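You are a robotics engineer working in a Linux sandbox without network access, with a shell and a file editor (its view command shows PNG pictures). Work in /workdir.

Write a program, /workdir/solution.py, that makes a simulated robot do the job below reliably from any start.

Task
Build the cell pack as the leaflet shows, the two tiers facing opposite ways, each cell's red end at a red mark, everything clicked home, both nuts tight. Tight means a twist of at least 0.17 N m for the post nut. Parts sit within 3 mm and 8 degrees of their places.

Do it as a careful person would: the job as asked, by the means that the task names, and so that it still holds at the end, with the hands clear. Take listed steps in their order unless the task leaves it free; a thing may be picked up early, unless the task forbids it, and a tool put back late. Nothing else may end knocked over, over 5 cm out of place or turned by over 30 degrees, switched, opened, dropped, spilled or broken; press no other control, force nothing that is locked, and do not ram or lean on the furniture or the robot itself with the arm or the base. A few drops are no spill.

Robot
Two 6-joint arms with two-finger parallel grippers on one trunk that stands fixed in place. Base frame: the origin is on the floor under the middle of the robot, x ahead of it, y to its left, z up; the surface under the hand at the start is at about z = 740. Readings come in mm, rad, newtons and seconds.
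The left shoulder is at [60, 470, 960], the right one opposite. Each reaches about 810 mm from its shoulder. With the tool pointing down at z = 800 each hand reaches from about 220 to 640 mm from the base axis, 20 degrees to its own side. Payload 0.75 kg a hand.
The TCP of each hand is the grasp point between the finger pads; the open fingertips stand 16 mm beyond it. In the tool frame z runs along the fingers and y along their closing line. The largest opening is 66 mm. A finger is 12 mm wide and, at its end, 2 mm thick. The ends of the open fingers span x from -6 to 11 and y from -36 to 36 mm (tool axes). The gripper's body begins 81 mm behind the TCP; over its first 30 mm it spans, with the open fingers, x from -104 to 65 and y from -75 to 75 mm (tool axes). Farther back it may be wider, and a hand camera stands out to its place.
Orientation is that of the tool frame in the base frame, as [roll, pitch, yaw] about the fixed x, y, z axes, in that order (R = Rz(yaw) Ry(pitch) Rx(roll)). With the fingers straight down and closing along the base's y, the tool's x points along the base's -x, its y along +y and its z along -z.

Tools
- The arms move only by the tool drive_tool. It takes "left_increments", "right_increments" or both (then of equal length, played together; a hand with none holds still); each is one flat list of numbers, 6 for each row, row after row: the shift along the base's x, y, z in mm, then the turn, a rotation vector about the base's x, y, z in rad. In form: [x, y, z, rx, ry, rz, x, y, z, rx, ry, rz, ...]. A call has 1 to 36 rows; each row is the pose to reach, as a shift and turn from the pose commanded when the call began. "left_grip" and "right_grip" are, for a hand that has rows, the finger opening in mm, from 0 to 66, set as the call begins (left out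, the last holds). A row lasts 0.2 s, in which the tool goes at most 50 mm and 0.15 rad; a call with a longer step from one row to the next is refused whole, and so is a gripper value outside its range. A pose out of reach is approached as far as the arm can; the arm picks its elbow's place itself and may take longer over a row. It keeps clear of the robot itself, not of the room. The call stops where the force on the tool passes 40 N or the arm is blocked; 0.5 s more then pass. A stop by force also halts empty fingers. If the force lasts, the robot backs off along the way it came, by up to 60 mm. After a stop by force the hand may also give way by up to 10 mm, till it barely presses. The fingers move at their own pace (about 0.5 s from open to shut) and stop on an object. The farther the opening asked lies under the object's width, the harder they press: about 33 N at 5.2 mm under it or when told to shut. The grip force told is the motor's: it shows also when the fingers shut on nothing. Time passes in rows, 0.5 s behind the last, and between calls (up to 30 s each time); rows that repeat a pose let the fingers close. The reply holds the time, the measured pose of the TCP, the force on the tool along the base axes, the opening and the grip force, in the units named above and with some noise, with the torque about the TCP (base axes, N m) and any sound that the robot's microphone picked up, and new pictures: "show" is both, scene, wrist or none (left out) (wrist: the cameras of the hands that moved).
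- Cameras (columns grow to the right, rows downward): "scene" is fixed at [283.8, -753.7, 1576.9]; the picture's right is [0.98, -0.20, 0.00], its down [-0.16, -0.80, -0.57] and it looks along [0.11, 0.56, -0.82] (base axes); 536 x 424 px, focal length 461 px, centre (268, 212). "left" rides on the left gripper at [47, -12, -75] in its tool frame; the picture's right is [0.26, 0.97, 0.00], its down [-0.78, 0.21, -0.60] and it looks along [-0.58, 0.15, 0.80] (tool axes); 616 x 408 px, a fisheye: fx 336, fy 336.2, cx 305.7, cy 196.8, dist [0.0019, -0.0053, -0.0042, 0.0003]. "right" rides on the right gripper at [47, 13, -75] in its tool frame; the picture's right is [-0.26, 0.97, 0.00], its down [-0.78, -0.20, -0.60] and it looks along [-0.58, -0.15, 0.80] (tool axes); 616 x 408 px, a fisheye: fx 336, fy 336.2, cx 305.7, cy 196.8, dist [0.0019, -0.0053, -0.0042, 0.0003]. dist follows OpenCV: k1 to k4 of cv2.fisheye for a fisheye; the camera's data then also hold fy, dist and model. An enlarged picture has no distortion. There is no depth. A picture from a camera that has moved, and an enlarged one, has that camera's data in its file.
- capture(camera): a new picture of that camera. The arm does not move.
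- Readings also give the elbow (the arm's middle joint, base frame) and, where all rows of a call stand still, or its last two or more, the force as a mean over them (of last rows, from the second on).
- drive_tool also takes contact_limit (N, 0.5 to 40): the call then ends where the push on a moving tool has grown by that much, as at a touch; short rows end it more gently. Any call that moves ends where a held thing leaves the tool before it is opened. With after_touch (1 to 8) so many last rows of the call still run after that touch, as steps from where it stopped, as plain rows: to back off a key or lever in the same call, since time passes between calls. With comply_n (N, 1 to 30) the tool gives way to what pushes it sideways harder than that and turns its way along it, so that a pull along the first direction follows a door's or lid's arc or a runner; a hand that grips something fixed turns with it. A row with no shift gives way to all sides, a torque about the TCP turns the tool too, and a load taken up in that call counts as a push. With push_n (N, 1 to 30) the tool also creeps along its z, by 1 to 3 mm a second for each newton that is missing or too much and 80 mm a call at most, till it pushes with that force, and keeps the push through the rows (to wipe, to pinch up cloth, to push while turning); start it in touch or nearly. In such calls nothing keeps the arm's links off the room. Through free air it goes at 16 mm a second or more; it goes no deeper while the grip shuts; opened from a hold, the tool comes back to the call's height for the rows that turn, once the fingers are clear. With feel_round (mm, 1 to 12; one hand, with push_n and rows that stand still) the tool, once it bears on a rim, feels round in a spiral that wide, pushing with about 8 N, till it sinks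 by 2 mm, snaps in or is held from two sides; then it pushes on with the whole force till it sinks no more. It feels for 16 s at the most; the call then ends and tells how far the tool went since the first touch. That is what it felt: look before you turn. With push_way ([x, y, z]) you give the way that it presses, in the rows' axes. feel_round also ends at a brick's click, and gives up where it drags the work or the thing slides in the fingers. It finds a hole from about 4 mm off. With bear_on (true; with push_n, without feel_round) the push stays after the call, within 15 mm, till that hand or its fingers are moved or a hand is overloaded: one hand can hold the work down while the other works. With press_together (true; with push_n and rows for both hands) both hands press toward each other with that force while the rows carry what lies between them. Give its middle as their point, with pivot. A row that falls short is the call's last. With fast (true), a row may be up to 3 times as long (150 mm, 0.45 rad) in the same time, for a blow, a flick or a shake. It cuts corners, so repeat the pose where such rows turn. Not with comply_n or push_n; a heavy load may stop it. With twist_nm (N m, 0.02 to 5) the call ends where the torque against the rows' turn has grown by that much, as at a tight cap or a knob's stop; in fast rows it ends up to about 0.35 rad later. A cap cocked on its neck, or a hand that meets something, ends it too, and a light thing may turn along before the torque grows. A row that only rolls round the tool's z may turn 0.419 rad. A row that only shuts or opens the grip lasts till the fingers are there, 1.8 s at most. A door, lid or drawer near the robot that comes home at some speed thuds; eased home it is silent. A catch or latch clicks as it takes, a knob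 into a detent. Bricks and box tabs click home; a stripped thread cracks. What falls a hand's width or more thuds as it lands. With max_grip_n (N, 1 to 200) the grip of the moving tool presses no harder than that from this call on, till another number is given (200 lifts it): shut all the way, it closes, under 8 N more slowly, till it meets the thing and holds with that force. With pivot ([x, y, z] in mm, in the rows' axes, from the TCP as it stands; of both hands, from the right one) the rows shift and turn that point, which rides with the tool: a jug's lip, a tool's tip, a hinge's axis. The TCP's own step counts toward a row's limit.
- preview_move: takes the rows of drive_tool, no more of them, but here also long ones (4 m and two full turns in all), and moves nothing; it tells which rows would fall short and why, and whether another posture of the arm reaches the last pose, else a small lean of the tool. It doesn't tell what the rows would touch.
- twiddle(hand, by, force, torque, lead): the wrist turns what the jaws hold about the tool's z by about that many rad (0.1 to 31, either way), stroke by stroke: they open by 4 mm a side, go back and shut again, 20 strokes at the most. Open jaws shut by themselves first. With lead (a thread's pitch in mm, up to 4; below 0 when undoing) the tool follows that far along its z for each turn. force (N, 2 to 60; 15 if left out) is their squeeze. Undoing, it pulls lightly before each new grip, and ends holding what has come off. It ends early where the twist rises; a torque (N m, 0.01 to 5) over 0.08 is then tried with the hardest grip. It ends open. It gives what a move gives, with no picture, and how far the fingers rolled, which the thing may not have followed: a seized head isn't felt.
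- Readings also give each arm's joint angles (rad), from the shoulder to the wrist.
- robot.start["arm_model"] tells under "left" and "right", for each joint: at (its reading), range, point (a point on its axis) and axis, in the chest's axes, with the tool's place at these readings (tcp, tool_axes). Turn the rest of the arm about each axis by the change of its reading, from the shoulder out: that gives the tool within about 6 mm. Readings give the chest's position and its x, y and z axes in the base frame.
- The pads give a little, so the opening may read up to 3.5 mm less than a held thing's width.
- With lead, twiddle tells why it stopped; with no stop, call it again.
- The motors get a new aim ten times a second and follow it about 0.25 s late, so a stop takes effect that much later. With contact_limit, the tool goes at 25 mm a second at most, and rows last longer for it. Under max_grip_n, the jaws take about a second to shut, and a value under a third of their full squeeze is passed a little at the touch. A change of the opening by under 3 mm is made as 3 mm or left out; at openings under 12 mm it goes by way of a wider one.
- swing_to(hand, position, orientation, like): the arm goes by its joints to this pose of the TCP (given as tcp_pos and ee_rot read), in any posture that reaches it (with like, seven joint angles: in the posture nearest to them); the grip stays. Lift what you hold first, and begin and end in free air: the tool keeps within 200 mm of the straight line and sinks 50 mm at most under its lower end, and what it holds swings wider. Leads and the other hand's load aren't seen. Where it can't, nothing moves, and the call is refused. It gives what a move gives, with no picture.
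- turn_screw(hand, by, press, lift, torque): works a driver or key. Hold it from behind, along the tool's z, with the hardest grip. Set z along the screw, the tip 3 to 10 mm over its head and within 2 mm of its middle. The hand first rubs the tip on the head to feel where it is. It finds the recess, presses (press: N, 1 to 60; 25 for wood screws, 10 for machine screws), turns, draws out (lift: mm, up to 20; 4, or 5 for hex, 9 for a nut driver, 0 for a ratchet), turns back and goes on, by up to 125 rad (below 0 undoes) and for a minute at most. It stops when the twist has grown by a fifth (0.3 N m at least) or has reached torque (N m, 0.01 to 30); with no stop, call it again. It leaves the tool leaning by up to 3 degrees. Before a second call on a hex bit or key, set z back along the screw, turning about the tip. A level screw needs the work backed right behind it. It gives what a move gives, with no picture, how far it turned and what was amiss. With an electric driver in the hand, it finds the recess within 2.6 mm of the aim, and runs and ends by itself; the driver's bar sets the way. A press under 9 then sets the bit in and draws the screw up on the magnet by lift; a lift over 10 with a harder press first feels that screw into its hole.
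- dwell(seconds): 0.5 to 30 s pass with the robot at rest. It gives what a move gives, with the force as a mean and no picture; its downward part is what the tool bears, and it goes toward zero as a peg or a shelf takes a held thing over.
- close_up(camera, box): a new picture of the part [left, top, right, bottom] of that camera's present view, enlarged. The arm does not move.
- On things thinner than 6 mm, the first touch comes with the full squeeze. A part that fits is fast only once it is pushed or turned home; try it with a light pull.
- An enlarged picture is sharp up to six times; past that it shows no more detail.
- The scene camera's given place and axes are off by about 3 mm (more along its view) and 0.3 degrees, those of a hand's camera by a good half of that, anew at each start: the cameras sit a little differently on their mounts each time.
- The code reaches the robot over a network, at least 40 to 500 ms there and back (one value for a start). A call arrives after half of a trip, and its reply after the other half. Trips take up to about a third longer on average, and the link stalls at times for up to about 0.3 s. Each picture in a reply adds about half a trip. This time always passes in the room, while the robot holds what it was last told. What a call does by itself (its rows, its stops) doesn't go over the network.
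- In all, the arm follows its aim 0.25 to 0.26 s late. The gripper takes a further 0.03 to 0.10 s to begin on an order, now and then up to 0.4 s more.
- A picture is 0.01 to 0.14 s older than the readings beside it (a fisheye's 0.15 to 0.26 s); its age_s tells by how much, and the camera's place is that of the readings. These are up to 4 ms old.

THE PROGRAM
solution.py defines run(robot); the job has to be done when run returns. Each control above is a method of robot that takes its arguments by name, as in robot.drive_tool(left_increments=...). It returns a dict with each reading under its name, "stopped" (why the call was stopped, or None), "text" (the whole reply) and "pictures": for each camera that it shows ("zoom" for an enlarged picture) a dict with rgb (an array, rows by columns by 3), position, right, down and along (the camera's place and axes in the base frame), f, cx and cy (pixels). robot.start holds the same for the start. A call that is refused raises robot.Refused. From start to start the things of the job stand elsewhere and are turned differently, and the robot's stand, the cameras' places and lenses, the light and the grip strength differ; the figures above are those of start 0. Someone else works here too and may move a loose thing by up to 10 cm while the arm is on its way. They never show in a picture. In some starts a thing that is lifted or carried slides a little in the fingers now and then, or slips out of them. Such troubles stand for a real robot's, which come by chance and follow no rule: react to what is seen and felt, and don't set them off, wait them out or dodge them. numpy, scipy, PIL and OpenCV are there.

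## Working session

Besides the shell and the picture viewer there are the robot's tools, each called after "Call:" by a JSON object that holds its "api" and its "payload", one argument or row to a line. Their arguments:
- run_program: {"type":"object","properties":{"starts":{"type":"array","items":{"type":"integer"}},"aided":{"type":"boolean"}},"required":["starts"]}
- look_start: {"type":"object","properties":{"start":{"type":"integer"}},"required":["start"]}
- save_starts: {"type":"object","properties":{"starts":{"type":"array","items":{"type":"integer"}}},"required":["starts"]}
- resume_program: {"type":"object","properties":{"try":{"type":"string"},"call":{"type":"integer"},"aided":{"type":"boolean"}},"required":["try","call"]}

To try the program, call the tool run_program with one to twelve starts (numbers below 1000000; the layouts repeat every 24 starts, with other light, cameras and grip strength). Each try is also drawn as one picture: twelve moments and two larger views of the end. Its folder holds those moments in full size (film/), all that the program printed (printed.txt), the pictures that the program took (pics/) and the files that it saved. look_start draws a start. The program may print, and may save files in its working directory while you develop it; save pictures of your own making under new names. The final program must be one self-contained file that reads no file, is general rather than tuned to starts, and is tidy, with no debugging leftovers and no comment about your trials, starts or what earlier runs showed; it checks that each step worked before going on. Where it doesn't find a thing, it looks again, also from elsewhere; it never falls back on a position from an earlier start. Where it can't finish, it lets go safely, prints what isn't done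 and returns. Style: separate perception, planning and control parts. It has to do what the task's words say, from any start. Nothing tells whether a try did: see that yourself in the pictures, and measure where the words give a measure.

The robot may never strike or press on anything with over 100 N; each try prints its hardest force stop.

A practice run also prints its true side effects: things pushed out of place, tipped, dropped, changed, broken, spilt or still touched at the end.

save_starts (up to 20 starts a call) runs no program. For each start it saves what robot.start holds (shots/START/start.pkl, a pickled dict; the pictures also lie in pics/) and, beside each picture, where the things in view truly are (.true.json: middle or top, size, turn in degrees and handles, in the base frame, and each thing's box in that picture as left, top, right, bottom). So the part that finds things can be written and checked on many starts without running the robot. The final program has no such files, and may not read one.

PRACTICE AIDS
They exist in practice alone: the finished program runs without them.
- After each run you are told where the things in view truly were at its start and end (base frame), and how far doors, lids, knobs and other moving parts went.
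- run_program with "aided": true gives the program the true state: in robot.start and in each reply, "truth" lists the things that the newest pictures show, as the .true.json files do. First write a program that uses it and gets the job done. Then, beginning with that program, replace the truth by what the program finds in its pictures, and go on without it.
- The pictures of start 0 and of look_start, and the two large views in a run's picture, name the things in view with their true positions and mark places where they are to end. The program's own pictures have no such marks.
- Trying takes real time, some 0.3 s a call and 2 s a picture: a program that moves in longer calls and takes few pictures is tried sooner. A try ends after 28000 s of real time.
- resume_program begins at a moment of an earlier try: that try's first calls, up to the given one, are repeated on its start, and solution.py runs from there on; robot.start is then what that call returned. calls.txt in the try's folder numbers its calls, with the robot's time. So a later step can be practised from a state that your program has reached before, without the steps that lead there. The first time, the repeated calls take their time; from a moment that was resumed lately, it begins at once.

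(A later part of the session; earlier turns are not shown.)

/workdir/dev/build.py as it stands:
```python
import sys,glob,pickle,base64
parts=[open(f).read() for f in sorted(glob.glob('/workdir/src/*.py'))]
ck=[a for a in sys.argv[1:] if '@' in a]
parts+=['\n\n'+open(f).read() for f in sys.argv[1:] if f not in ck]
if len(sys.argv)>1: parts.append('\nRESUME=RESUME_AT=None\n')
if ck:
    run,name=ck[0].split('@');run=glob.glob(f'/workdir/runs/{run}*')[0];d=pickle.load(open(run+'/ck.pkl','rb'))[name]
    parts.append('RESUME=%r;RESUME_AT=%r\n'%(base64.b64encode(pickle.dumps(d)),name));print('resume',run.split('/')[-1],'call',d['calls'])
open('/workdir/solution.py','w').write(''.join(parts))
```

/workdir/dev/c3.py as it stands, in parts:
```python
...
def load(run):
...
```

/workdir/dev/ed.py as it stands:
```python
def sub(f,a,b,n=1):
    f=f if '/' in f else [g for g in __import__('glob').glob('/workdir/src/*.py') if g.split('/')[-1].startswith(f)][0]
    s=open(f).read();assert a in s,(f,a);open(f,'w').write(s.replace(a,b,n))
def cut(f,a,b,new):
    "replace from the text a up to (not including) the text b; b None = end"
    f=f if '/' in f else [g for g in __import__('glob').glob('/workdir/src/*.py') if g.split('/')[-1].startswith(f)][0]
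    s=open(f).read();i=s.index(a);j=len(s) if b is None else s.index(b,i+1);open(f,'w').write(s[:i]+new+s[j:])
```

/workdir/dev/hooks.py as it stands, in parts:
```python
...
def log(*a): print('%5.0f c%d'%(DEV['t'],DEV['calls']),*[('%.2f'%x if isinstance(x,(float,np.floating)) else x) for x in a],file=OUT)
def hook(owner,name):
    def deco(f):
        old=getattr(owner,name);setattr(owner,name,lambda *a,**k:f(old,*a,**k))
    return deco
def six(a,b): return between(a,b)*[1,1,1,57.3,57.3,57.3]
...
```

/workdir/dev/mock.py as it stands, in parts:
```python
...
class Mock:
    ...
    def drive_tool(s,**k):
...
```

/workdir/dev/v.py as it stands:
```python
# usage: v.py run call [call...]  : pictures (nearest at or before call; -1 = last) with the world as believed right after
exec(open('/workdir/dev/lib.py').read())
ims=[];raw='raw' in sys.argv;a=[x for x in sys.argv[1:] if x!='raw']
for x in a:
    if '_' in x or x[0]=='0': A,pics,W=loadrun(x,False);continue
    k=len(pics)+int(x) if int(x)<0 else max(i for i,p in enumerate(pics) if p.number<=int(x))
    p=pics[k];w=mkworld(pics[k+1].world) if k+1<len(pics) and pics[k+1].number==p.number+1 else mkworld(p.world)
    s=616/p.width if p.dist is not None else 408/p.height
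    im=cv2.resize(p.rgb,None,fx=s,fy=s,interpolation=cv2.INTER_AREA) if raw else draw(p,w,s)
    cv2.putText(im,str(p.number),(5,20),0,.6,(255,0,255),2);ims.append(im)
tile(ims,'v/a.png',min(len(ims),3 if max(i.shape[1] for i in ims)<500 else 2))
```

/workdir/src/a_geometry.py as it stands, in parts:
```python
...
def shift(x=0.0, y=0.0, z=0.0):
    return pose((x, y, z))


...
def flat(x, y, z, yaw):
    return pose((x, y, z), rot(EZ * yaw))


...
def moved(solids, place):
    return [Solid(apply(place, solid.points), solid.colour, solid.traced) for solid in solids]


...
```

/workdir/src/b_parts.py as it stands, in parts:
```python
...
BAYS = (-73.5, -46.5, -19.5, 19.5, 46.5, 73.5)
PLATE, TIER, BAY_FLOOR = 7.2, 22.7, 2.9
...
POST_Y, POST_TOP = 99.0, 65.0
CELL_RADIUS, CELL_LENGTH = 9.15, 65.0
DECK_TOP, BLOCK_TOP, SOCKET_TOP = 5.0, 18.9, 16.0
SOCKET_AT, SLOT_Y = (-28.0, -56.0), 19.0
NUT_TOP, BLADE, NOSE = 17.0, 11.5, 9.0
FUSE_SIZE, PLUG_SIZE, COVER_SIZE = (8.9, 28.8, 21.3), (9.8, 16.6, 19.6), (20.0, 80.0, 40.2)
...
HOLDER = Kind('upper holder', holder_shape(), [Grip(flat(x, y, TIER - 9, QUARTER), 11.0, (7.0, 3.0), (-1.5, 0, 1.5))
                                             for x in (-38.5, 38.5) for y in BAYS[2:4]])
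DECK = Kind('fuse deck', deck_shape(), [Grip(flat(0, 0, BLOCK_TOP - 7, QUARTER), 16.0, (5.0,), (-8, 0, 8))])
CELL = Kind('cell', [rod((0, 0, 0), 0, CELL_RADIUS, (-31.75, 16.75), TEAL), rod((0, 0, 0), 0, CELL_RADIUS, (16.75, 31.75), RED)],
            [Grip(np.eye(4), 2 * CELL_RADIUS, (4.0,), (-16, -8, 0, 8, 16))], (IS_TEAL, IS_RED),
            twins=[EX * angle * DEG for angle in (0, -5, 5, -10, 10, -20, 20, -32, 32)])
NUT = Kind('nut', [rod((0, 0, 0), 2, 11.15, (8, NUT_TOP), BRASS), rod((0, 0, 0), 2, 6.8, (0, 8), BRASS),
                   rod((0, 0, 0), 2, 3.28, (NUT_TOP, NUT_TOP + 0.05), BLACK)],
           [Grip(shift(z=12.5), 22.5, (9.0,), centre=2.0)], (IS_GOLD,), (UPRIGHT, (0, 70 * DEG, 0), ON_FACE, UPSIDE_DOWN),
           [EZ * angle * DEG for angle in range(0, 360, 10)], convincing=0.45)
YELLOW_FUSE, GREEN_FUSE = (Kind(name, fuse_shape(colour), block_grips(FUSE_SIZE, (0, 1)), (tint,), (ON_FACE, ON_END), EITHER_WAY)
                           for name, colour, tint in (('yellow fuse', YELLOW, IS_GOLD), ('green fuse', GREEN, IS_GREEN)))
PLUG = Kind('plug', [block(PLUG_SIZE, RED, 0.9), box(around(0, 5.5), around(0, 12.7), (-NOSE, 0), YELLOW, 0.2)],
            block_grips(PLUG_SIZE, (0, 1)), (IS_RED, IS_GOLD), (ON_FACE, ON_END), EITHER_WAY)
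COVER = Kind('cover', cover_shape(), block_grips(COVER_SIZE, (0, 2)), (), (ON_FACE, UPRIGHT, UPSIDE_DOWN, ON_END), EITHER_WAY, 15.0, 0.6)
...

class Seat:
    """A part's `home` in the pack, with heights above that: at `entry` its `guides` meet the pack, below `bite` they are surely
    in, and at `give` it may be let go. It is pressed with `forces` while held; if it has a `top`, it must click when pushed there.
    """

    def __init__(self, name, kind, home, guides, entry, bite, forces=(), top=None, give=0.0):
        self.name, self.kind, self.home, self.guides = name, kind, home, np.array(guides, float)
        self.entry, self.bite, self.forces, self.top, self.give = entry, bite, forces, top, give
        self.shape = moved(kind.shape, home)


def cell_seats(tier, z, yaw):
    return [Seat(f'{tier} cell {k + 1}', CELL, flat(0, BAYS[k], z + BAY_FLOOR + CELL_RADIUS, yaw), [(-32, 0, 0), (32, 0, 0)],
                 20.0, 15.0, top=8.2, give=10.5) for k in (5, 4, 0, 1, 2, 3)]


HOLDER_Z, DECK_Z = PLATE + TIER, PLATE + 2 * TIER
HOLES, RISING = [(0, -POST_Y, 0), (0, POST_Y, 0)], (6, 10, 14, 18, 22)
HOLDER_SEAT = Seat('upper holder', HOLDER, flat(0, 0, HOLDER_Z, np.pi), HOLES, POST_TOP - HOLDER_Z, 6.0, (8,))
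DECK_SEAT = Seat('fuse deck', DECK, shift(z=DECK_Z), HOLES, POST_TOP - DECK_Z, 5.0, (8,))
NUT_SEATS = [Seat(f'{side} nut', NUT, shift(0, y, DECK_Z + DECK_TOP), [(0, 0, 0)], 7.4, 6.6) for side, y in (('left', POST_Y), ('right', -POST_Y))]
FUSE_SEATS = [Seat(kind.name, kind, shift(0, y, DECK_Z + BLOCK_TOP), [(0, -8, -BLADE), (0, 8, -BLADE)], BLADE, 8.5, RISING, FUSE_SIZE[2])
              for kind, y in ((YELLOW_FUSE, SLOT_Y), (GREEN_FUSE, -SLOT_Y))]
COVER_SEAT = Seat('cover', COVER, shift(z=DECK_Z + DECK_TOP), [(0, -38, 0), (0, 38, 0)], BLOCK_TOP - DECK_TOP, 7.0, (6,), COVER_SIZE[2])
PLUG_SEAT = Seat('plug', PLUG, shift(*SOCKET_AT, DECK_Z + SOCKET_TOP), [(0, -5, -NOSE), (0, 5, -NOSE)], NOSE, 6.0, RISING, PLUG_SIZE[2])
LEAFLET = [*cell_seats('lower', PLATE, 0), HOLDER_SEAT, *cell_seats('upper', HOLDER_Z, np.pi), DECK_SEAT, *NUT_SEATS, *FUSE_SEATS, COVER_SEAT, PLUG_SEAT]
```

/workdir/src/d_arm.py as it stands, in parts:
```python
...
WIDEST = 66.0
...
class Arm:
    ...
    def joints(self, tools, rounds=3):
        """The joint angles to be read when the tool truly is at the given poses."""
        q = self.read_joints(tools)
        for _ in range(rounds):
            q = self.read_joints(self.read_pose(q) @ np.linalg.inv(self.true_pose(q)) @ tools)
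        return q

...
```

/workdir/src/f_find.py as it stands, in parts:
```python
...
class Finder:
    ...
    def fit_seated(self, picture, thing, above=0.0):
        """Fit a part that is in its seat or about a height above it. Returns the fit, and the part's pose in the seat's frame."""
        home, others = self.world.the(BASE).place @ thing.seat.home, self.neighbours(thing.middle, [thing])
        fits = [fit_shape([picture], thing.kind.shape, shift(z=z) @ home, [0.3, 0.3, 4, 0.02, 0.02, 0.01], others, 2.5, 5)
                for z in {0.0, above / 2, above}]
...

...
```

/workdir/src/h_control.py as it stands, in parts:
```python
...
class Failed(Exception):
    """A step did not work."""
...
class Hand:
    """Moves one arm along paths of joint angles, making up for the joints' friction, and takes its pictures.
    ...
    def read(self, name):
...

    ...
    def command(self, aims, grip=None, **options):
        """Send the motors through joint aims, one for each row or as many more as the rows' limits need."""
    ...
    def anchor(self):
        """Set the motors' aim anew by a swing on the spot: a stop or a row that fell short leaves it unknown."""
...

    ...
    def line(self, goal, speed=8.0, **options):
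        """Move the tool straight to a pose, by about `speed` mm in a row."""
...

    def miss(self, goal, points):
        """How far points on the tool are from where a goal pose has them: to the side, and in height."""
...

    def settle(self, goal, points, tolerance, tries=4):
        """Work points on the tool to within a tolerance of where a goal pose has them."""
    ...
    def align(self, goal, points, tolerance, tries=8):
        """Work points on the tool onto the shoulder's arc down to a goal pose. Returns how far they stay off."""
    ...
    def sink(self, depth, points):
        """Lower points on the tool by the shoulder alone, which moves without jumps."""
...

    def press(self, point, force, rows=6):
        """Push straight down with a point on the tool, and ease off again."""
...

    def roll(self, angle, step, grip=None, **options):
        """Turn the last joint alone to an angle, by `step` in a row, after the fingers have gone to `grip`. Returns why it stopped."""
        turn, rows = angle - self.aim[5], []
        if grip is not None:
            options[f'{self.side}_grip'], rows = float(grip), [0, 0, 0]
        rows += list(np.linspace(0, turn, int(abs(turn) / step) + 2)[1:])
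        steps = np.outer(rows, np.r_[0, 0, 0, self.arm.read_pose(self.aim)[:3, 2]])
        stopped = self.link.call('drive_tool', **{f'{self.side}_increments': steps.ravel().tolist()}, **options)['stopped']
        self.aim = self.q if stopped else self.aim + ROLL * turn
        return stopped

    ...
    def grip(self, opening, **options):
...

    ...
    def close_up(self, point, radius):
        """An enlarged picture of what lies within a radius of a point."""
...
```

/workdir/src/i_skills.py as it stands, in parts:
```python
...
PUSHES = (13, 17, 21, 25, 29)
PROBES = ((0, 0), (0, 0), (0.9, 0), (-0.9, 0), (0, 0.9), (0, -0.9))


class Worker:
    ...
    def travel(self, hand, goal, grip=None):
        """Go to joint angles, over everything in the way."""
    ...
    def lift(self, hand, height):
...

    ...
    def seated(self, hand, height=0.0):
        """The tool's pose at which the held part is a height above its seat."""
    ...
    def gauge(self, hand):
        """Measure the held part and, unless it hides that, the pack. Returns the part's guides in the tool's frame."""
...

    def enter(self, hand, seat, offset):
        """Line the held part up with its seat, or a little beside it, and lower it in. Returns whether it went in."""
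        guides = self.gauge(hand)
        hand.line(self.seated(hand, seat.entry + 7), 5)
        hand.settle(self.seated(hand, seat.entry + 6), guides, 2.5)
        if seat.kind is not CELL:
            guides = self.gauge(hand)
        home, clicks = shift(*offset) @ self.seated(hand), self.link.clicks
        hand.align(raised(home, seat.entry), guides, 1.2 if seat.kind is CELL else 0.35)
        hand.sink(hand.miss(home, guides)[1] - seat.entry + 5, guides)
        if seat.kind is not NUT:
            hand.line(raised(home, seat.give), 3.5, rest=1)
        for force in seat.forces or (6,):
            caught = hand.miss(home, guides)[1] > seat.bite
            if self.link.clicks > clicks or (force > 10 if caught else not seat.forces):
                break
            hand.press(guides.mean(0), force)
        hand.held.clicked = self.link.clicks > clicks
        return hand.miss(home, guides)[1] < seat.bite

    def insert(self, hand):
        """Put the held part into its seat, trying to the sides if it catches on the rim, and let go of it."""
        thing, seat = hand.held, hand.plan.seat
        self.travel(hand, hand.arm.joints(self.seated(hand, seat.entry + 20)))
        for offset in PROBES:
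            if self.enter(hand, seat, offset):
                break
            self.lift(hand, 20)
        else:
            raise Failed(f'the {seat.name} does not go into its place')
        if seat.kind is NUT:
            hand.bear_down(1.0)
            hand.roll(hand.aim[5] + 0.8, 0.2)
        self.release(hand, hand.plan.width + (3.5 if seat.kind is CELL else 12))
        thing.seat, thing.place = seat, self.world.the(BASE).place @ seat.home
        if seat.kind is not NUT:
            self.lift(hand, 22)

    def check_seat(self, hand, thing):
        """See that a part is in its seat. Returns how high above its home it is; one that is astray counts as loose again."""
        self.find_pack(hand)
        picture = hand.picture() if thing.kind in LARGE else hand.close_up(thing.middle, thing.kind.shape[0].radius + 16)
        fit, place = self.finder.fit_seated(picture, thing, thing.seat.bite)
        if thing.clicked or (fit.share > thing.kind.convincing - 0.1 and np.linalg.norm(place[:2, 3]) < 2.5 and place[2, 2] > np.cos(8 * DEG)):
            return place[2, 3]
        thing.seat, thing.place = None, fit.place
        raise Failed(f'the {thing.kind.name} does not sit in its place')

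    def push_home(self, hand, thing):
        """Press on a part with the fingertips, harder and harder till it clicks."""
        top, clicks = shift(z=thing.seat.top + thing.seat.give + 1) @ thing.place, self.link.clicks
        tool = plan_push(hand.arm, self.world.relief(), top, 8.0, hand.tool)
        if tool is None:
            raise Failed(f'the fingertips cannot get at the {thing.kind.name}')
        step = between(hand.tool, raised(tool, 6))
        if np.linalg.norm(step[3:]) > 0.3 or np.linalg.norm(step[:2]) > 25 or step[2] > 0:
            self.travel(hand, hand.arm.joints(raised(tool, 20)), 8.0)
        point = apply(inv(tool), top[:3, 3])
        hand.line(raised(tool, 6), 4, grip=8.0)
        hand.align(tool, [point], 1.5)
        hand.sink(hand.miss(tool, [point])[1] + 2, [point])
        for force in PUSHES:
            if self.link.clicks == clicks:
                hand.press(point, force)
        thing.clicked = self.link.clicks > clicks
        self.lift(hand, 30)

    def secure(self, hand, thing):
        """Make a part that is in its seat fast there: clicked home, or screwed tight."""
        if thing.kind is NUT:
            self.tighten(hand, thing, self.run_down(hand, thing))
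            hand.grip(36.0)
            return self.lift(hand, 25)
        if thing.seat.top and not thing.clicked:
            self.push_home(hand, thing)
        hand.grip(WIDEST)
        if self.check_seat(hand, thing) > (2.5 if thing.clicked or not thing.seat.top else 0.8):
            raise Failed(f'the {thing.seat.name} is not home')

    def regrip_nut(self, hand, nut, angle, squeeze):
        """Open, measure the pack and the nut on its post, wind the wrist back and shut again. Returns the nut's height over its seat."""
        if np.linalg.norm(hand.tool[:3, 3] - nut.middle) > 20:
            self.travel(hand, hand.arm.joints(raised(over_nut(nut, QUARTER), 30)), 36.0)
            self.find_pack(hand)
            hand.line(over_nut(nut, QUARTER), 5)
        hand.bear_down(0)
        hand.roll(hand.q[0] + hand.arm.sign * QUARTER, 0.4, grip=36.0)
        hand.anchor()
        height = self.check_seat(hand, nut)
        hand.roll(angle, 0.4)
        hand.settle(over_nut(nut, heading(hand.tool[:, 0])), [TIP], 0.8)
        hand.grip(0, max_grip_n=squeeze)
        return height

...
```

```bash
        """Look at the pack from above, and at what lies on and round it."""
        base = self.world.the(BASE)
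        picture = self.view(self.working_hand(base.middle), base.middle, leaning(0), 220)
        if picture is not None and any(self.finder.track_pack(picture, reach) for reach in (4, 9, 16)):
            self.finder.scan(picture)
        else:
            self.relocate(base)

    def seated(self, hand''')
sub('j','''            if not options:
                puts = seat_stances(self.arms, self.world.relief(things), seat, self.world.the(BASE).place)
''','')
sub('j','''or things
''','''or things
        puts = seat_stances(self.arms, self.world.relief(things), seat, self.world.the(BASE).place)
''')
# ---- dev
H='/workdir/dev/hooks.py'
sub(H,"SEATS={s.name:s for s in LOWER_CELLS+UPPER_CELLS+NUT_SEATS+FUSE_SEATS+[HOLDER_SEAT,DECK_SEAT,COVER_SEAT,PLUG_SEAT]}","SEATS={s.name:s for s in LEAFLET}")
sub('/workdir/dev/lib.py',"SEATS={s.name:s for s in LOWER_CELLS+UPPER_CELLS+NUT_SEATS+FUSE_SEATS+[HOLDER_SEAT,DECK_SEAT,COVER_SEAT,PLUG_SEAT]}","SEATS={s.name:s for s in LEAFLET}")
sub(H,"if k not in('link','arm','lens','held')}","if k not in('link','arm','lens','held','plan')}")
sub(H,"h.__dict__.update(v,link=w.link,","h.__dict__.update(v,plan=None,link=w.link,")
sub(H,"for h in w.hands.values()];return j","for h in w.hands.values()];j.troubled,j.strays,j.surveys=False,[],1;return j")
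sub(H,"log('  press',force,apply(r[1],pt)-apply(b,pt),'after',apply(self.tool,pt)-apply(b,pt));return r","log('  press',force,apply(self.tool,pt)-apply(b,pt));return r")
open(H,'a').write('''@hook(Worker,'enter')
def _(old,self,hand,seat,offset):
    r=old(self,hand,seat,offset);log('  enter',seat.name,offset,r,*hand.miss(self.seated(hand),apply(hand.load@inv(hand.plan.put_twin),seat.guides)));return r
@hook(Worker,'tighten')
def _(old,*a): r=old(*a);log('  twist',r,'idle',a[-1]);return r
@hook(Failed,'__init__')
def _(old,self,m): old(self,m);log('FAILED',m)
for _n in ('clarify','look_for','relocate'):
    hook(Worker,_n)(lambda old,self,t,n=_n:(log('!!',n,desc(t)),old(self,t))[1])
hook(Worker,'survey')(lambda old,self,n:(log('!! survey',n),old(self,n))[1])
''')
open('/workdir/dev/x6.py','w').write('''SKIP=STOP=None
def run(robot):
    j=restore(robot) if RESUME else Job(robot);w=DEV['W']=j.worker
    steps=[('looked',j.look_around),('near',j.draw_base_near)]+[(s.name,lambda s=s:j.fill(s)) for s in LEAFLET if s.kind is not SKIP]+[('away',j.withdraw)]
    if RESUME: steps=steps[[n for n,f in steps].index(RESUME_AT)+1:]
    try:
        for n,f in steps:
            j.persist(f);checkpoint(j,n)
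            if n==STOP: break
            if n=='looked': log(*[desc(t) for t in w.world.things])
        print('built')
    except Failed as e: print('gave up at',n)
    except Exception: log(traceback.format_exc());print('crash',traceback.format_exc()[-300:])
    finally: dump(w)
''')
E
python3 /tmp/e.py && python3 dev/build.py dev/hooks.py dev/x6.py && python3 -m pyflakes solution.py 2>/dev/null | grep -v "redefinition\|import" | head; cat dev/mock.py | head -40; df -h /workdir | tail -1; du -sh runs
```

```text
# kinematic stand-in for the robot, only to catch python errors
import sys,pickle,numpy as np,runpy
from scipy.spatial.transform import Rotation as Rot
class Mock:
    class Refused(Exception): pass
    def __init__(s,n=0):
        s.start=pickle.load(open(f'/workdir/shots/{n}/start.pkl','rb'));s.r=dict(s.start);s.r['stopped']=None;s.r['text']='';s.n=0;s.M={}
        for h in('left','right'):
            p=s.start['pictures'][h];R,t=s.T(h);s.M[h]=(R.T@np.array([p['right'],p['down'],p['along']]).T,R.T@(p['position']-t))
    def T(s,h): return Rot.from_euler('xyz',s.r[h+'_ee_rot']).as_matrix(),np.array(s.r[h+'_tcp_pos'])
    def joints(s,h):
        a=s.G['Arm'](h,np.eye(4));R,t=s.T(h);s.r[h+'_joint angles']=np.insert(a.read_joints(s.G['pose'](t,R))*np.where([1,0,0,1,0,1],-a.sign,1),2,0).tolist()
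    def pic(s,h):
        p=dict(s.start['pictures'][h])
        if h=='scene': return p
        R,t=s.T(h);A=R@s.M[h][0];p.update(position=t+R@s.M[h][1],right=A[:,0],down=A[:,1],along=A[:,2]);return p
    def drive_tool(s,**k):
        s.n+=1;s.r['pictures']={}
        for h in('left','right'):
            if h+'_increments' in k:
                r=np.reshape(k[h+'_increments'],(-1,6));d=np.diff(np.vstack([np.zeros(6),r]),axis=0);assert len(r)<=36 and np.isfinite(r).all()
                assert np.linalg.norm(d[:,:3],axis=1).max()<=50
                Q=Rot.from_rotvec(np.vstack([np.zeros(3),r[:,3:]]));assert (Q[1:]*Q[:-1].inv()).magnitude().max()<=.15
                R,t=s.T(h);s.r[h+'_tcp_pos']=list(t+r[-1,:3]);s.r[h+'_ee_rot']=list((Rot.from_rotvec(r[-1,3:])*Rot.from_matrix(R)).as_euler('xyz'));s.r['t']+=.5+.2*len(r)
                s.joints(h)
                if h+'_grip' in k: s.r[h+'_finger_gap']=k[h+'_grip']
                s.r['pictures'][h]=s.pic(h)
        return dict(s.r)
    def close_up(s,camera,box): return {'pictures':{'zoom':s.pic(camera)},'text':'','stopped':None}
    def capture(s,camera): return {'pictures':{camera:s.pic(camera)},'text':'','stopped':None}
    def dwell(s,**k): return dict(s.r)
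    twiddle=swing_to=dwell
if __name__=='__main__':
    import os;os.makedirs('/tmp/mock',exist_ok=True);os.chdir('/tmp/mock');m=Mock();m.G={};exec(compile(open('/workdir/solution.py').read(),'/workdir/solution.py','exec'),m.G);m.G['run'](m);print('mock ok',m.n,m.r['t'])
/dev/vda        252G  3.1G   79G   4% /
1.6G	runs
```

```bash
cd /workdir; python3 dev/build.py dev/hooks.py dev/x6.py 037@'green fuse'; python3 - <<'E'
import json,glob
for n in range(24):
    for f in glob.glob(f'/workdir/shots/{n}/**/*scene*.true.json',recursive=True):
        T=json.load(open(f));T=T if isinstance(T,list) else T.get('things',T)
        x=[(t['centre'],t['tilt']) for t in T if 'nut' in t['name'] and t['tilt']>15]
        if x: print(n,x)
E
```

```text
resume 037_start9 call 591
1 [([306.0, 33.0, 751.0], 90)]
19 [([312.0, -125.0, 751.0], 69)]
```

Call:
{"api": "resume_program", "payload": {
  "try": "037_start9",
  "call": 591,
  "aided": false
}}

```text
start 9: the program ran to its end; ended at 1554 s after 202 calls; force stops 0; side effects: none; picture: runs/038_start9/film.png
truly, at the start (base frame, mm): pack base middle [528.0, -42.0, 782.0], turned -89.0 degrees; upper cell holder middle [526.0, 228.0, 761.0], turned 91.0 degrees; fuse deck middle [535.0, -312.0, 767.0], turned -89.0 degrees; lithium cell middle [381.0, 95.0, 759.0], turned -132.0 degrees; lithium cell middle [377.0, 169.0, 759.0], turned -89.0 degrees; lithium cell middle [262.0, 222.0, 749.0], turned 132.0 degrees; lithium cell middle [316.0, 274.0, 759.0], turned -57.0 degrees; lithium cell middle [319.0, 414.0, 749.0], turned -89.0 degrees; lithium cell middle [408.0, 303.0, 759.0], turned 91.0 degrees; lithium cell middle [384.0, -219.0, 759.0], turned 91.0 degrees; lithium cell middle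 [384.0, -257.0, 759.0], turned -89.0 degrees; lithium cell middle [385.0, -295.0, 759.0], turned -89.0 degrees; lithium cell middle [386.0, -333.0, 759.0], turned -89.0 degrees; lithium cell middle [386.0, -371.0, 759.0], turned 91.0 degrees; lithium cell middle [449.0, -440.0, 759.0], turned 162.0 degrees; post nut middle [409.0, -63.0, 758.0], turned -30.0 degrees
truly, at the end (base frame, mm): pack base middle [484.0, 3.0, 782.0], turned -87.0 degrees; upper cell holder middle [487.0, 4.0, 791.0], turned 93.0 degrees; fuse deck middle [487.0, 4.0, 812.0], turned -87.0 degrees; lithium cell middle [381.0, 95.0, 759.0], turned -132.0 degrees; lithium cell middle [377.0, 169.0, 759.0], turned -89.0 degrees; lithium cell middle [262.0, 222.0, 749.0], turned 132.0 degrees; lithium cell middle [316.0, 274.0, 759.0], turned -57.0 degrees; lithium cell middle [319.0, 414.0, 749.0], turned -89.0 degrees; lithium cell middle [408.0, 303.0, 759.0], turned 91.0 degrees; lithium cell middle [384.0, -219.0, 759.0], turned 91.0 degrees; lithium cell middle [384.0, -257.0, 759.0], turned -89.0 degrees; lithium cell middle [385.0, -295.0, 759.0], turned -89.0 degrees; lithium cell middle [386.0, -333.0, 759.0], turned -89.0 degrees; lithium cell middle [386.0, -371.0, 759.0], turned 91.0 degrees; lithium cell middle [449.0, -440.0, 759.0], turned 162.0 degrees; post nut middle [482.0, 102.0, 816.0], turned 139.0 degrees
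built
```

```bash
cd /workdir; cut -c7-170 runs/038*/log.txt | grep -v 'checkp\|unstead\|held\|pack T' | tail -42
```

```text
c625   grasp miss [-0.68 -0.64  0.02  0.17  0.07  0.09] gap 20.20 12.50
c642   align 2.26 -> 0.33 in 4, above 7.8
c643   sink 12.77 [-1.53  0.08 -5.32] F [-11.8, -7.9, 9.1]
c646   press 6 [0.28 0.38 0.58]
c646   enter cover (0, 0) False 4.92 16.22
c663   align 2.03 -> 1.33 in 8, above 8.1
c664   sink 13.12 [-1.32 -0.07 -7.45] F [-6.4, -3.4, 7.1]
c667   press 6 [0.03 0.42 0.53]
c667   enter cover (0, 0) False 4.47 15.61
c684   align 3.77 -> 1.78 in 8, above 13.2
c685   sink 18.15 [ -2.67  -0.68 -11.8 ] F [-10.5, -6.8, 8.7]
c688   press 6 [0.39 0.42 0.99]
c688   enter cover (0.9, 0) False 5.06 15.95
c706   align 0.72 -> 0.54 in 8, above 14.2
c707   sink 19.25 [ -2.33  -0.9  -11.78] F [-7.8, -5.5, 8.2]
c710   press 6 [0.16 0.17 0.42]
c710   enter cover (-0.9, 0) False 6.02 14.01
c727   align 2.91 -> 0.62 in 8, above 19.4
c728   sink 24.42 [ -4.19  -1.24 -21.55] F [-9.3, -3.5, 5.6]
c731   press 6 [-0.02 -1.   -1.91]
c731   enter cover (0, 0.9) True 0.81 -1.45
c732   released cove(491 6 827 y93 e0) in pack [-0.36  0.69 56.15  0.1   0.1   0.09] gap 32.10
c739   align 0.87 -> 0.87 in 0, above 6.6
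c740   sink 8.57 [-0.19 -0.47 -5.23] F [-11.8, -17.4, 2.8]
c742   press 13 [-0.27 -0.48  0.14]
c744   press 17 [-0.89  0.34 -0.03]
c745   text ['heard: snap']
c746   press 21 [-1.8  -2.58 -0.86]
c751   seated cover 0.91 144 [-0.09 -0.06  0.17  0.48 -0.84 -0.16]
c751 approach r plug(444 -195 756 y-60 e43) cost 2.47 tilts 22 67 w 16.60 28.60 to plug
c755   measure plug 0.97 147 [-0.36 -0.04  0.46 -0.19  0.18 -0.22]
c755   seen [-0.1  -0.63  0.34 -0.46 -0.05 -0.08] ok
c757   grasp miss [ 0.48  0.16 -1.2  -0.1  -0.21 -0.01] gap 15.80 33.30
c777   align 3.08 -> 1.02 in 8, above 14.2
c778   sink 19.25 [ -1.27  -3.03 -14.42] F [-4.0, -5.4, 8.8]
c781   press 6 [-0.51 -0.28 -0.27]
c783   press 10 [-0.81 -0.47 -6.14]
c784   text ['heard: snap']
c785   press 14 [-0.1   0.14 -1.69]
c785   enter plug (0, 0) True 0.32 0.42
c786   released plug(465 -53 830 y93 e44) in pack [-28.12 -56.2   69.02   0.31   0.67   0.55] gap 28.80
c791   seated plug 1.00 133 [-0.14 -0.29  0.2   0.07 -0.11 -0.02]
```

```bash
cd /workdir; cut -c7-170 runs/038*/log.txt | grep -v 'checkp\|unstead' | sed -n 1,50p | grep -v 'press\|sink'; python3 dev/v.py 038 637 658 722
```

```text
c591 approach l cove(282 25 751 y-90 e0) cost 3.48 tilts 45 45 w 40.20 52.20 to [ 345.9 -108.   790. ]
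c597   measure cover 0.80 139 [ 0.57 -1.77 -0.33  1.34 -0.69  0.61]
c597   seen [ 0.57 -1.77 -0.33  1.34 -0.69  0.61] ok
c601   grasp miss [-0.94 -0.66  1.02 -0.39  0.25  0.19] gap 39.70 16.20
c609   held 0.91 120 [ 0.36 -0.15 -0.72  0.21 -1.99  0.2 ]
c613   released cove(366 -107 790 y-67 e0) in pack [-150.79 -103.78   37.31   70.68   66.68   67.72] gap 52.50
c615 approach r cove(366 -107 790 y-67 e0) cost 1.61 tilts 30 60 w 20.00 32.00 to cover
c621   measure cover 0.98 90 [ 0.16  0.45  1.91  0.1  -0.02 -0.31]
c621   seen [ 0.16  0.45  1.91  0.1  -0.02 -0.31] ok
c625   grasp miss [-0.68 -0.64  0.02  0.17  0.07  0.09] gap 20.20 12.50
c632   held 0.92 74 [ 0.59  0.    0.12  0.3   0.17 -0.12]
c633   pack True [ 0.88  0.56 -0.45  0.17 -0.6   0.01] [491.31   4.89 750.35]
c636   held 0.87 70 [ 0.1   0.09  0.06 -0.12  0.29  0.02]
c638   pack True [ 0.01 -0.49  0.51 -0.12 -0.06 -0.12] [491.32   4.4  750.86]
c642   align 2.26 -> 0.33 in 4, above 7.8
c646   enter cover (0, 0) False 4.92 16.22
c650   held 0.92 73 [-0.71 -0.16 -0.17 -0.04 -0.52  0.18]
c651   pack True [ 0.16  0.44 -0.32  0.11  0.1   0.11] [491.47   4.84 750.54]
c654   held 0.87 69 [-0.13 -0.06 -0.04  0.18 -0.61 -0.03]
c655   pack True [-0.1  -0.4   0.64 -0.07 -0.06 -0.08] [491.38   4.43 751.18]
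c663   align 2.03 -> 1.33 in 8, above 8.1
c667   enter cover (0, 0) False 4.47 15.61
c671   held 0.89 70 [-0.4   0.01 -0.06 -0.13 -0.42  0.08]
c672   pack True [ 0.2   0.55 -0.55  0.03  0.08  0.1 ] [491.58   4.98 750.63]
c675   held 0.88 71 [-0.09  0.02  0.    0.04 -0.37 -0.03]
c676   pack True [-0.13 -0.58  0.37 -0.04 -0.09 -0.15] [491.44   4.4  751.  ]
c684   align 3.77 -> 1.78 in 8, above 13.2
c688   enter cover (0.9, 0) False 5.06 15.95
c692   held 0.91 77 [-1.42 -0.24  0.03  0.17 -2.58 -0.42]
c693   pack True [ 0.17  0.36 -0.21  0.06  0.09  0.19] [491.61   4.76 750.79]
c697   held 0.88 76 [-0.03 -0.07  0.15  0.2   0.04  0.1 ]
c698   pack True [-0.03 -0.28 -0.08 -0.05 -0.14 -0.21] [491.58   4.49 750.71]
c706   align 0.72 -> 0.54 in 8, above 14.2
c710   enter cover (-0.9, 0) False 6.02 14.01
c714   held 0.85 73 [-5.16 -0.58  1.41 -0.79 -4.92 -0.22]
c715   pack True [ 0.06  0.61 -0.33  0.1   0.1   0.09] [491.64   5.1  750.38]
c718   held 0.78 70 [ 0.04 -0.04 -0.06  0.2  -0.16  0.06]
c719   pack True [-0.08 -0.13  0.1  -0.03 -0.09 -0.05] [491.56   4.97 750.49]
c727   align 2.91 -> 0.62 in 8, above 19.4
```

View /workdir/v/a.png

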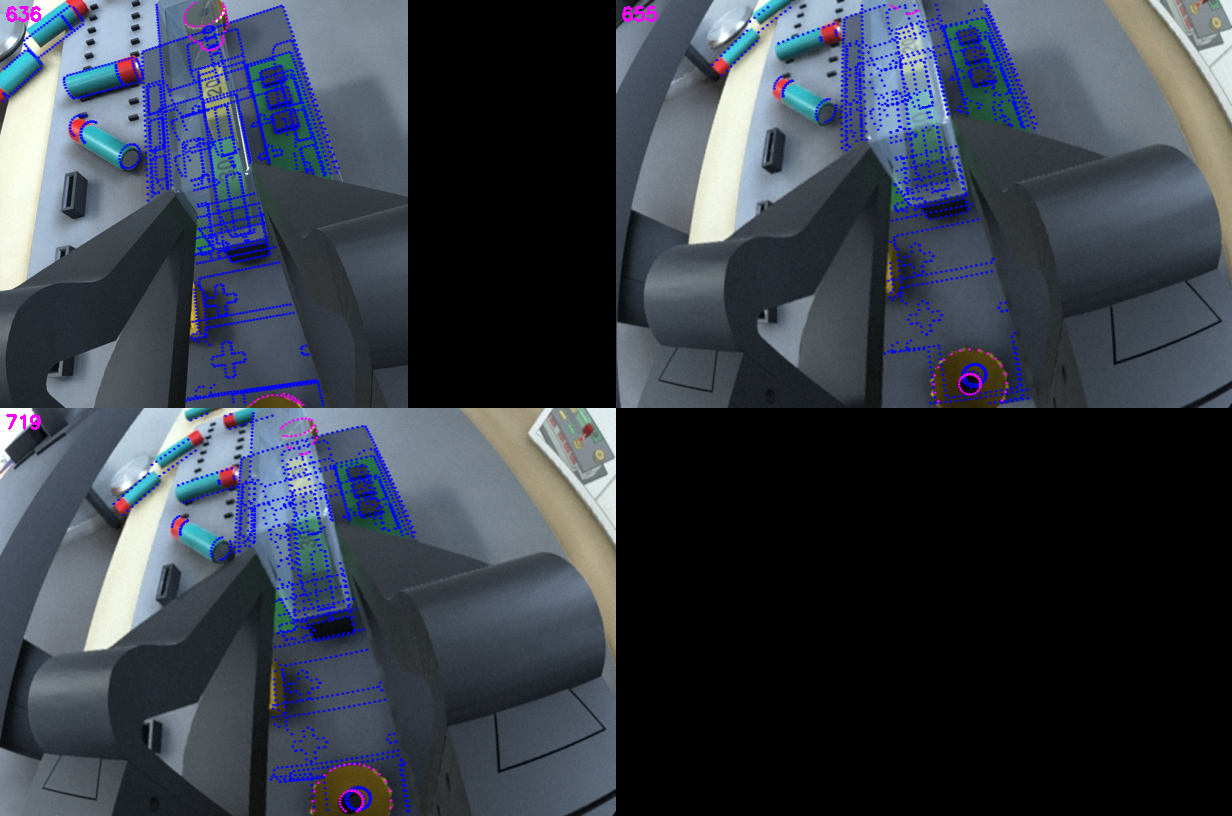

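```bash
cd /workdir; cat > solution.py <<'E'
import numpy as np
def run(robot):
    a=np.array(robot.start['right_tcp_pos']);t=robot.start['t']
    r=robot.drive_tool(right_increments=[0]*12,push_n=6,feel_round=3,push_way=[0,0,-1])
    print(np.array(r['right_tcp_pos'])-a,r['t']-t,r['stopped'],[l for l in r['text'].split('\n') if not l.startswith(('left','right','chest','t:'))],r['right_force'],np.array(r['right_ee_rot'])-robot.start['right_ee_rot'])
    robot.close_up(camera='right',box=[150,0,500,350])
E
```

```text
(no output)
```

Call:
{"api": "resume_program", "payload": {
  "try": "038_start9",
  "call": 643,
  "aided": false
}}

```text
start 9: the program ran to its end; ended at 1305 s after 2 calls; force stops 0; side effects: pack hood is still touched; picture: runs/039_start9/film.png
truly, at the start (base frame, mm): pack base middle [528.0, -42.0, 782.0], turned -89.0 degrees; upper cell holder middle [526.0, 228.0, 761.0], turned 91.0 degrees; fuse deck middle [535.0, -312.0, 767.0], turned -89.0 degrees; lithium cell middle [381.0, 95.0, 759.0], turned -132.0 degrees; lithium cell middle [377.0, 169.0, 759.0], turned -89.0 degrees; lithium cell middle [262.0, 222.0, 749.0], turned 132.0 degrees; lithium cell middle [316.0, 274.0, 759.0], turned -57.0 degrees; lithium cell middle [319.0, 414.0, 749.0], turned -89.0 degrees; lithium cell middle [408.0, 303.0, 759.0], turned 91.0 degrees; lithium cell middle [384.0, -219.0, 759.0], turned 91.0 degrees; lithium cell middle [384.0, -257.0, 759.0], turned -89.0 degrees; lithium cell middle [385.0, -295.0, 759.0], turned -89.0 degrees; lithium cell middle [386.0, -333.0, 759.0], turned -89.0 degrees; lithium cell middle [386.0, -371.0, 759.0], turned 91.0 degrees; lithium cell middle [449.0, -440.0, 759.0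], turned 162.0 degrees; post nut middle [409.0, -63.0, 758.0], turned -30.0 degrees
truly, at the end (base frame, mm): pack base middle [484.0, 3.0, 782.0], turned -87.0 degrees; upper cell holder middle [487.0, 4.0, 791.0], turned 93.0 degrees; fuse deck middle [487.0, 4.0, 812.0], turned -87.0 degrees; lithium cell middle [381.0, 95.0, 759.0], turned -132.0 degrees; lithium cell middle [377.0, 169.0, 759.0], turned -89.0 degrees; lithium cell middle [262.0, 222.0, 749.0], turned 132.0 degrees; lithium cell middle [316.0, 274.0, 759.0], turned -57.0 degrees; lithium cell middle [319.0, 414.0, 749.0], turned -89.0 degrees; lithium cell middle [408.0, 303.0, 759.0], turned 91.0 degrees; lithium cell middle [384.0, -219.0, 759.0], turned 91.0 degrees; lithium cell middle [384.0, -257.0, 759.0], turned -89.0 degrees; lithium cell middle [385.0, -295.0, 759.0], turned -89.0 degrees; lithium cell middle [386.0, -333.0, 759.0], turned -89.0 degrees; lithium cell middle [386.0, -371.0, 759.0], turned 91.0 degrees; lithium cell middle [449.0, -440.0, 759.0], turned 162.0 degrees; post nut middle [482.0, 102.0, 816.0], turned 139.0 degrees
[  0.4  -3.5 -12.2] 5.2999999999999545 stopped in row 2 (right hand): it sank and bears again, or is held from two sides; the commanded pose is now the measured one ['the right tool went since the first touch: [0.5, -3.7, -12.4]', 'stopped in row 2 (right hand): it sank and bears again, or is held from two sides; the commanded pose is now the measured one'] [-3.7, -2.6, 0.5] [ 0.009 -0.034 -0.007]
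```

```bash
cd /workdir
cat > /tmp/e.py <<'E'
import sys;sys.path.insert(0,'/workdir/dev')
from ed import *
cut('b','class Seat:',None,'''class Seat:
    """A part's `home` in the pack, with heights above that: at `entry` its `guides` meet the pack, `bite` lower they are surely
    in, and at `give` it may be let go. It is pressed with `forces` while held, and after that on its `top`.
    """

    def __init__(self, name, kind, home, guides, entry, top, forces=(), bite=3.0, give=0.0):
        self.name, self.kind, self.home, self.guides = name, kind, home, np.array(guides, float)
        self.entry, self.top, self.forces, self.bite, self.give = entry, top, forces, bite, give
        self.clicks = kind not in (HOLDER, DECK, NUT)
        self.shape = moved(kind.shape, home)


def cell_seats(tier, z, yaw):
    return [Seat(f'{tier} cell {k + 1}', CELL, flat(0, BAYS[k], z + BAY_FLOOR + CELL_RADIUS, yaw), [(-32, 0, 0), (32, 0, 0)],
                 20.0, 8.2, bite=2.0, give=10.5) for k in (5, 4, 0, 1, 2, 3)]


HOLDER_Z, DECK_Z = PLATE + TIER, PLATE + 2 * TIER
HOLES, RISING = [(0, -POST_Y, 0), (0, POST_Y, 0)], (10, 14, 18, 22)
HOLDER_SEAT = Seat('upper holder', HOLDER, flat(0, 0, HOLDER_Z, np.pi), HOLES, POST_TOP - HOLDER_Z, TIER, (8,))
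DECK_SEAT = Seat('fuse deck', DECK, shift(z=DECK_Z), HOLES, POST_TOP - DECK_Z, BLOCK_TOP, (8,))
NUT_SEATS = [Seat(f'{side} nut', NUT, shift(0, y, DECK_Z + DECK_TOP), [(0, 0, 0)], POST_TOP - DECK_Z - DECK_TOP, NUT_TOP, bite=0.8)
             for side, y in (('left', POST_Y), ('right', -POST_Y))]
FUSE_SEATS = [Seat(kind.name, kind, shift(0, y, DECK_Z + BLOCK_TOP), [(0, -8, -BLADE), (0, 8, -BLADE)], BLADE, FUSE_SIZE[2], RISING)
              for kind, y in ((YELLOW_FUSE, SLOT_Y), (GREEN_FUSE, -SLOT_Y))]
COVER_SEAT = Seat('cover', COVER, shift(z=DECK_Z + DECK_TOP), [(0, -38, 0), (0, 38, 0)], BLOCK_TOP - DECK_TOP, COVER_SIZE[2])
PLUG_SEAT = Seat('plug', PLUG, shift(*SOCKET_AT, DECK_Z + SOCKET_TOP), [(0, -5, -NOSE), (0, 5, -NOSE)], NOSE, PLUG_SIZE[2], RISING)
LEAFLET = [*cell_seats('lower', PLATE, 0), HOLDER_SEAT, *cell_seats('upper', HOLDER_Z, np.pi), DECK_SEAT, *NUT_SEATS, *FUSE_SEATS, COVER_SEAT, PLUG_SEAT]
''')
sub('h','''    def roll(self''','''    def feel(self):
        """Bear down lightly and feel round in a spiral till the held part sinks in."""
        self.command([self.aim] * 2, push_n=6, feel_round=3, push_way=[0, 0, -1])
        self.anchor()

    def roll(self''')
sub('i',"PROBES = ((0, 0), (0, 0), (0.9, 0), (-0.9, 0), (0, 0.9), (0, -0.9))\n","")
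cut('i','    def enter(self','        if seat.kind is NUT:\n            hand.bear','''    def enter(self, hand, seat):
        """Line the held part up with its seat and lower it in, feeling for the way if it catches. Returns whether it went in."""
        def caught():
            return hand.miss(mouth, guides)[1] > -seat.bite

        guides = self.gauge(hand)
        hand.line(self.seated(hand, seat.entry + 7), 5)
        hand.settle(self.seated(hand, seat.entry + 6), guides, 2.5)
        if seat.kind is not CELL:
            guides = self.gauge(hand)
        mouth, clicks = self.seated(hand, seat.entry), self.link.clicks
        hand.align(mouth, guides, 1.2 if seat.kind is CELL else 0.35)
        hand.sink(hand.miss(mouth, guides)[1] + 7, guides)
        if caught():
            hand.press(guides.mean(0), 6)
        if caught():
            hand.feel()
        if caught():
            return False
        if seat.kind is not NUT:
            hand.line(self.seated(hand, seat.give), 3.5, rest=1)
        for force in seat.forces:
            if self.link.clicks == clicks:
                hand.press(guides.mean(0), force)
        hand.held.clicked = self.link.clicks > clicks
        return True

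    def insert(self, hand):
        """Put the held part into its seat and let go of it."""
        thing, seat = hand.held, hand.plan.seat
        self.travel(hand, hand.arm.joints(self.seated(hand, seat.entry + 20)))
        for _ in range(4):
            if self.enter(hand, seat):
                break
            self.lift(hand, 20)
        else:
            raise Failed(f'the {seat.name} does not go into its place')
''')
sub('i',"self.finder.fit_seated(picture, thing, thing.seat.bite)","self.finder.fit_seated(picture, thing, 0.0 if thing.clicked else min(thing.seat.entry, 11))")
sub('i',"            return place[2, 3]\n        thing.seat, thing.place = None","            return place[2, 3] if fit.share > 0.5 or not thing.clicked else 0.0\n        thing.seat, thing.place = None")
sub('i','''"""Press on a part with the fingertips, harder and harder till it clicks."""''','''"""Press on a part with the fingertips: harder and harder till it clicks, if it is one that does."""''')
sub('i',"for force in PUSHES:","for force in PUSHES if thing.seat.clicks else PUSHES[:1]:")
cut('i',"        if thing.seat.top and not thing.clicked:","    def regrip_nut",'''        if thing.seat.clicks and not thing.clicked:
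            self.push_home(hand, thing)
        hand.grip(WIDEST)
        if self.check_seat(hand, thing) > (0.8 if thing.seat.clicks and not thing.clicked else 2.2):
            self.push_home(hand, thing)
            hand.grip(WIDEST)
            if self.check_seat(hand, thing) > (0.8 if thing.seat.clicks and not thing.clicked else 2.2):
                raise Failed(f'the {thing.seat.name} is not home')

''')
sub('i',"        thing.clicked = self.link.clicks > clicks\n        self.lift(hand, 30)","        thing.clicked |= self.link.clicks > clicks\n        self.lift(hand, 30)")
H='/workdir/dev/hooks.py'
sub(H,"def _(old,self,hand,seat,offset):\n    r=old(self,hand,seat,offset);log('  enter',seat.name,offset,r","def _(old,self,hand,seat):\n    r=old(self,hand,seat);log('  enter',seat.name,r")
open(H,'a').write('''@hook(Hand,'feel')
def _(old,self): b=self.tool;old(self);log('  !feel',six(b,self.tool))
''')
open('/workdir/dev/sum.py','w').write('''# usage: sum.py RUN... : troubles of each run in brief
import sys,glob,re
for a in sys.argv[1:]:
  for r in sorted(glob.glob(f'/workdir/runs/{a}*')):
    try: L=open(r+'/log.txt').read().split('\\n')
    except OSError: continue
    print('==',r.split('/')[-1],L[-2][:40]);at=''
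    for l in L:
        if 'checkpoint' in l: at=l.split('checkpoint ')[1]
        if re.search('FAILED|!!|!feel|thud|Error|STOPPED(?!.*(torque grew|it sank))',l): print('  [%s]'%at,re.sub(' +',' ',l[6:])[:125])
''')
E
python3 /tmp/e.py && python3 dev/build.py dev/hooks.py dev/x6.py && python3 -c "import ast;ast.parse(open('solution.py').read())"
```

```text
(no output)
```

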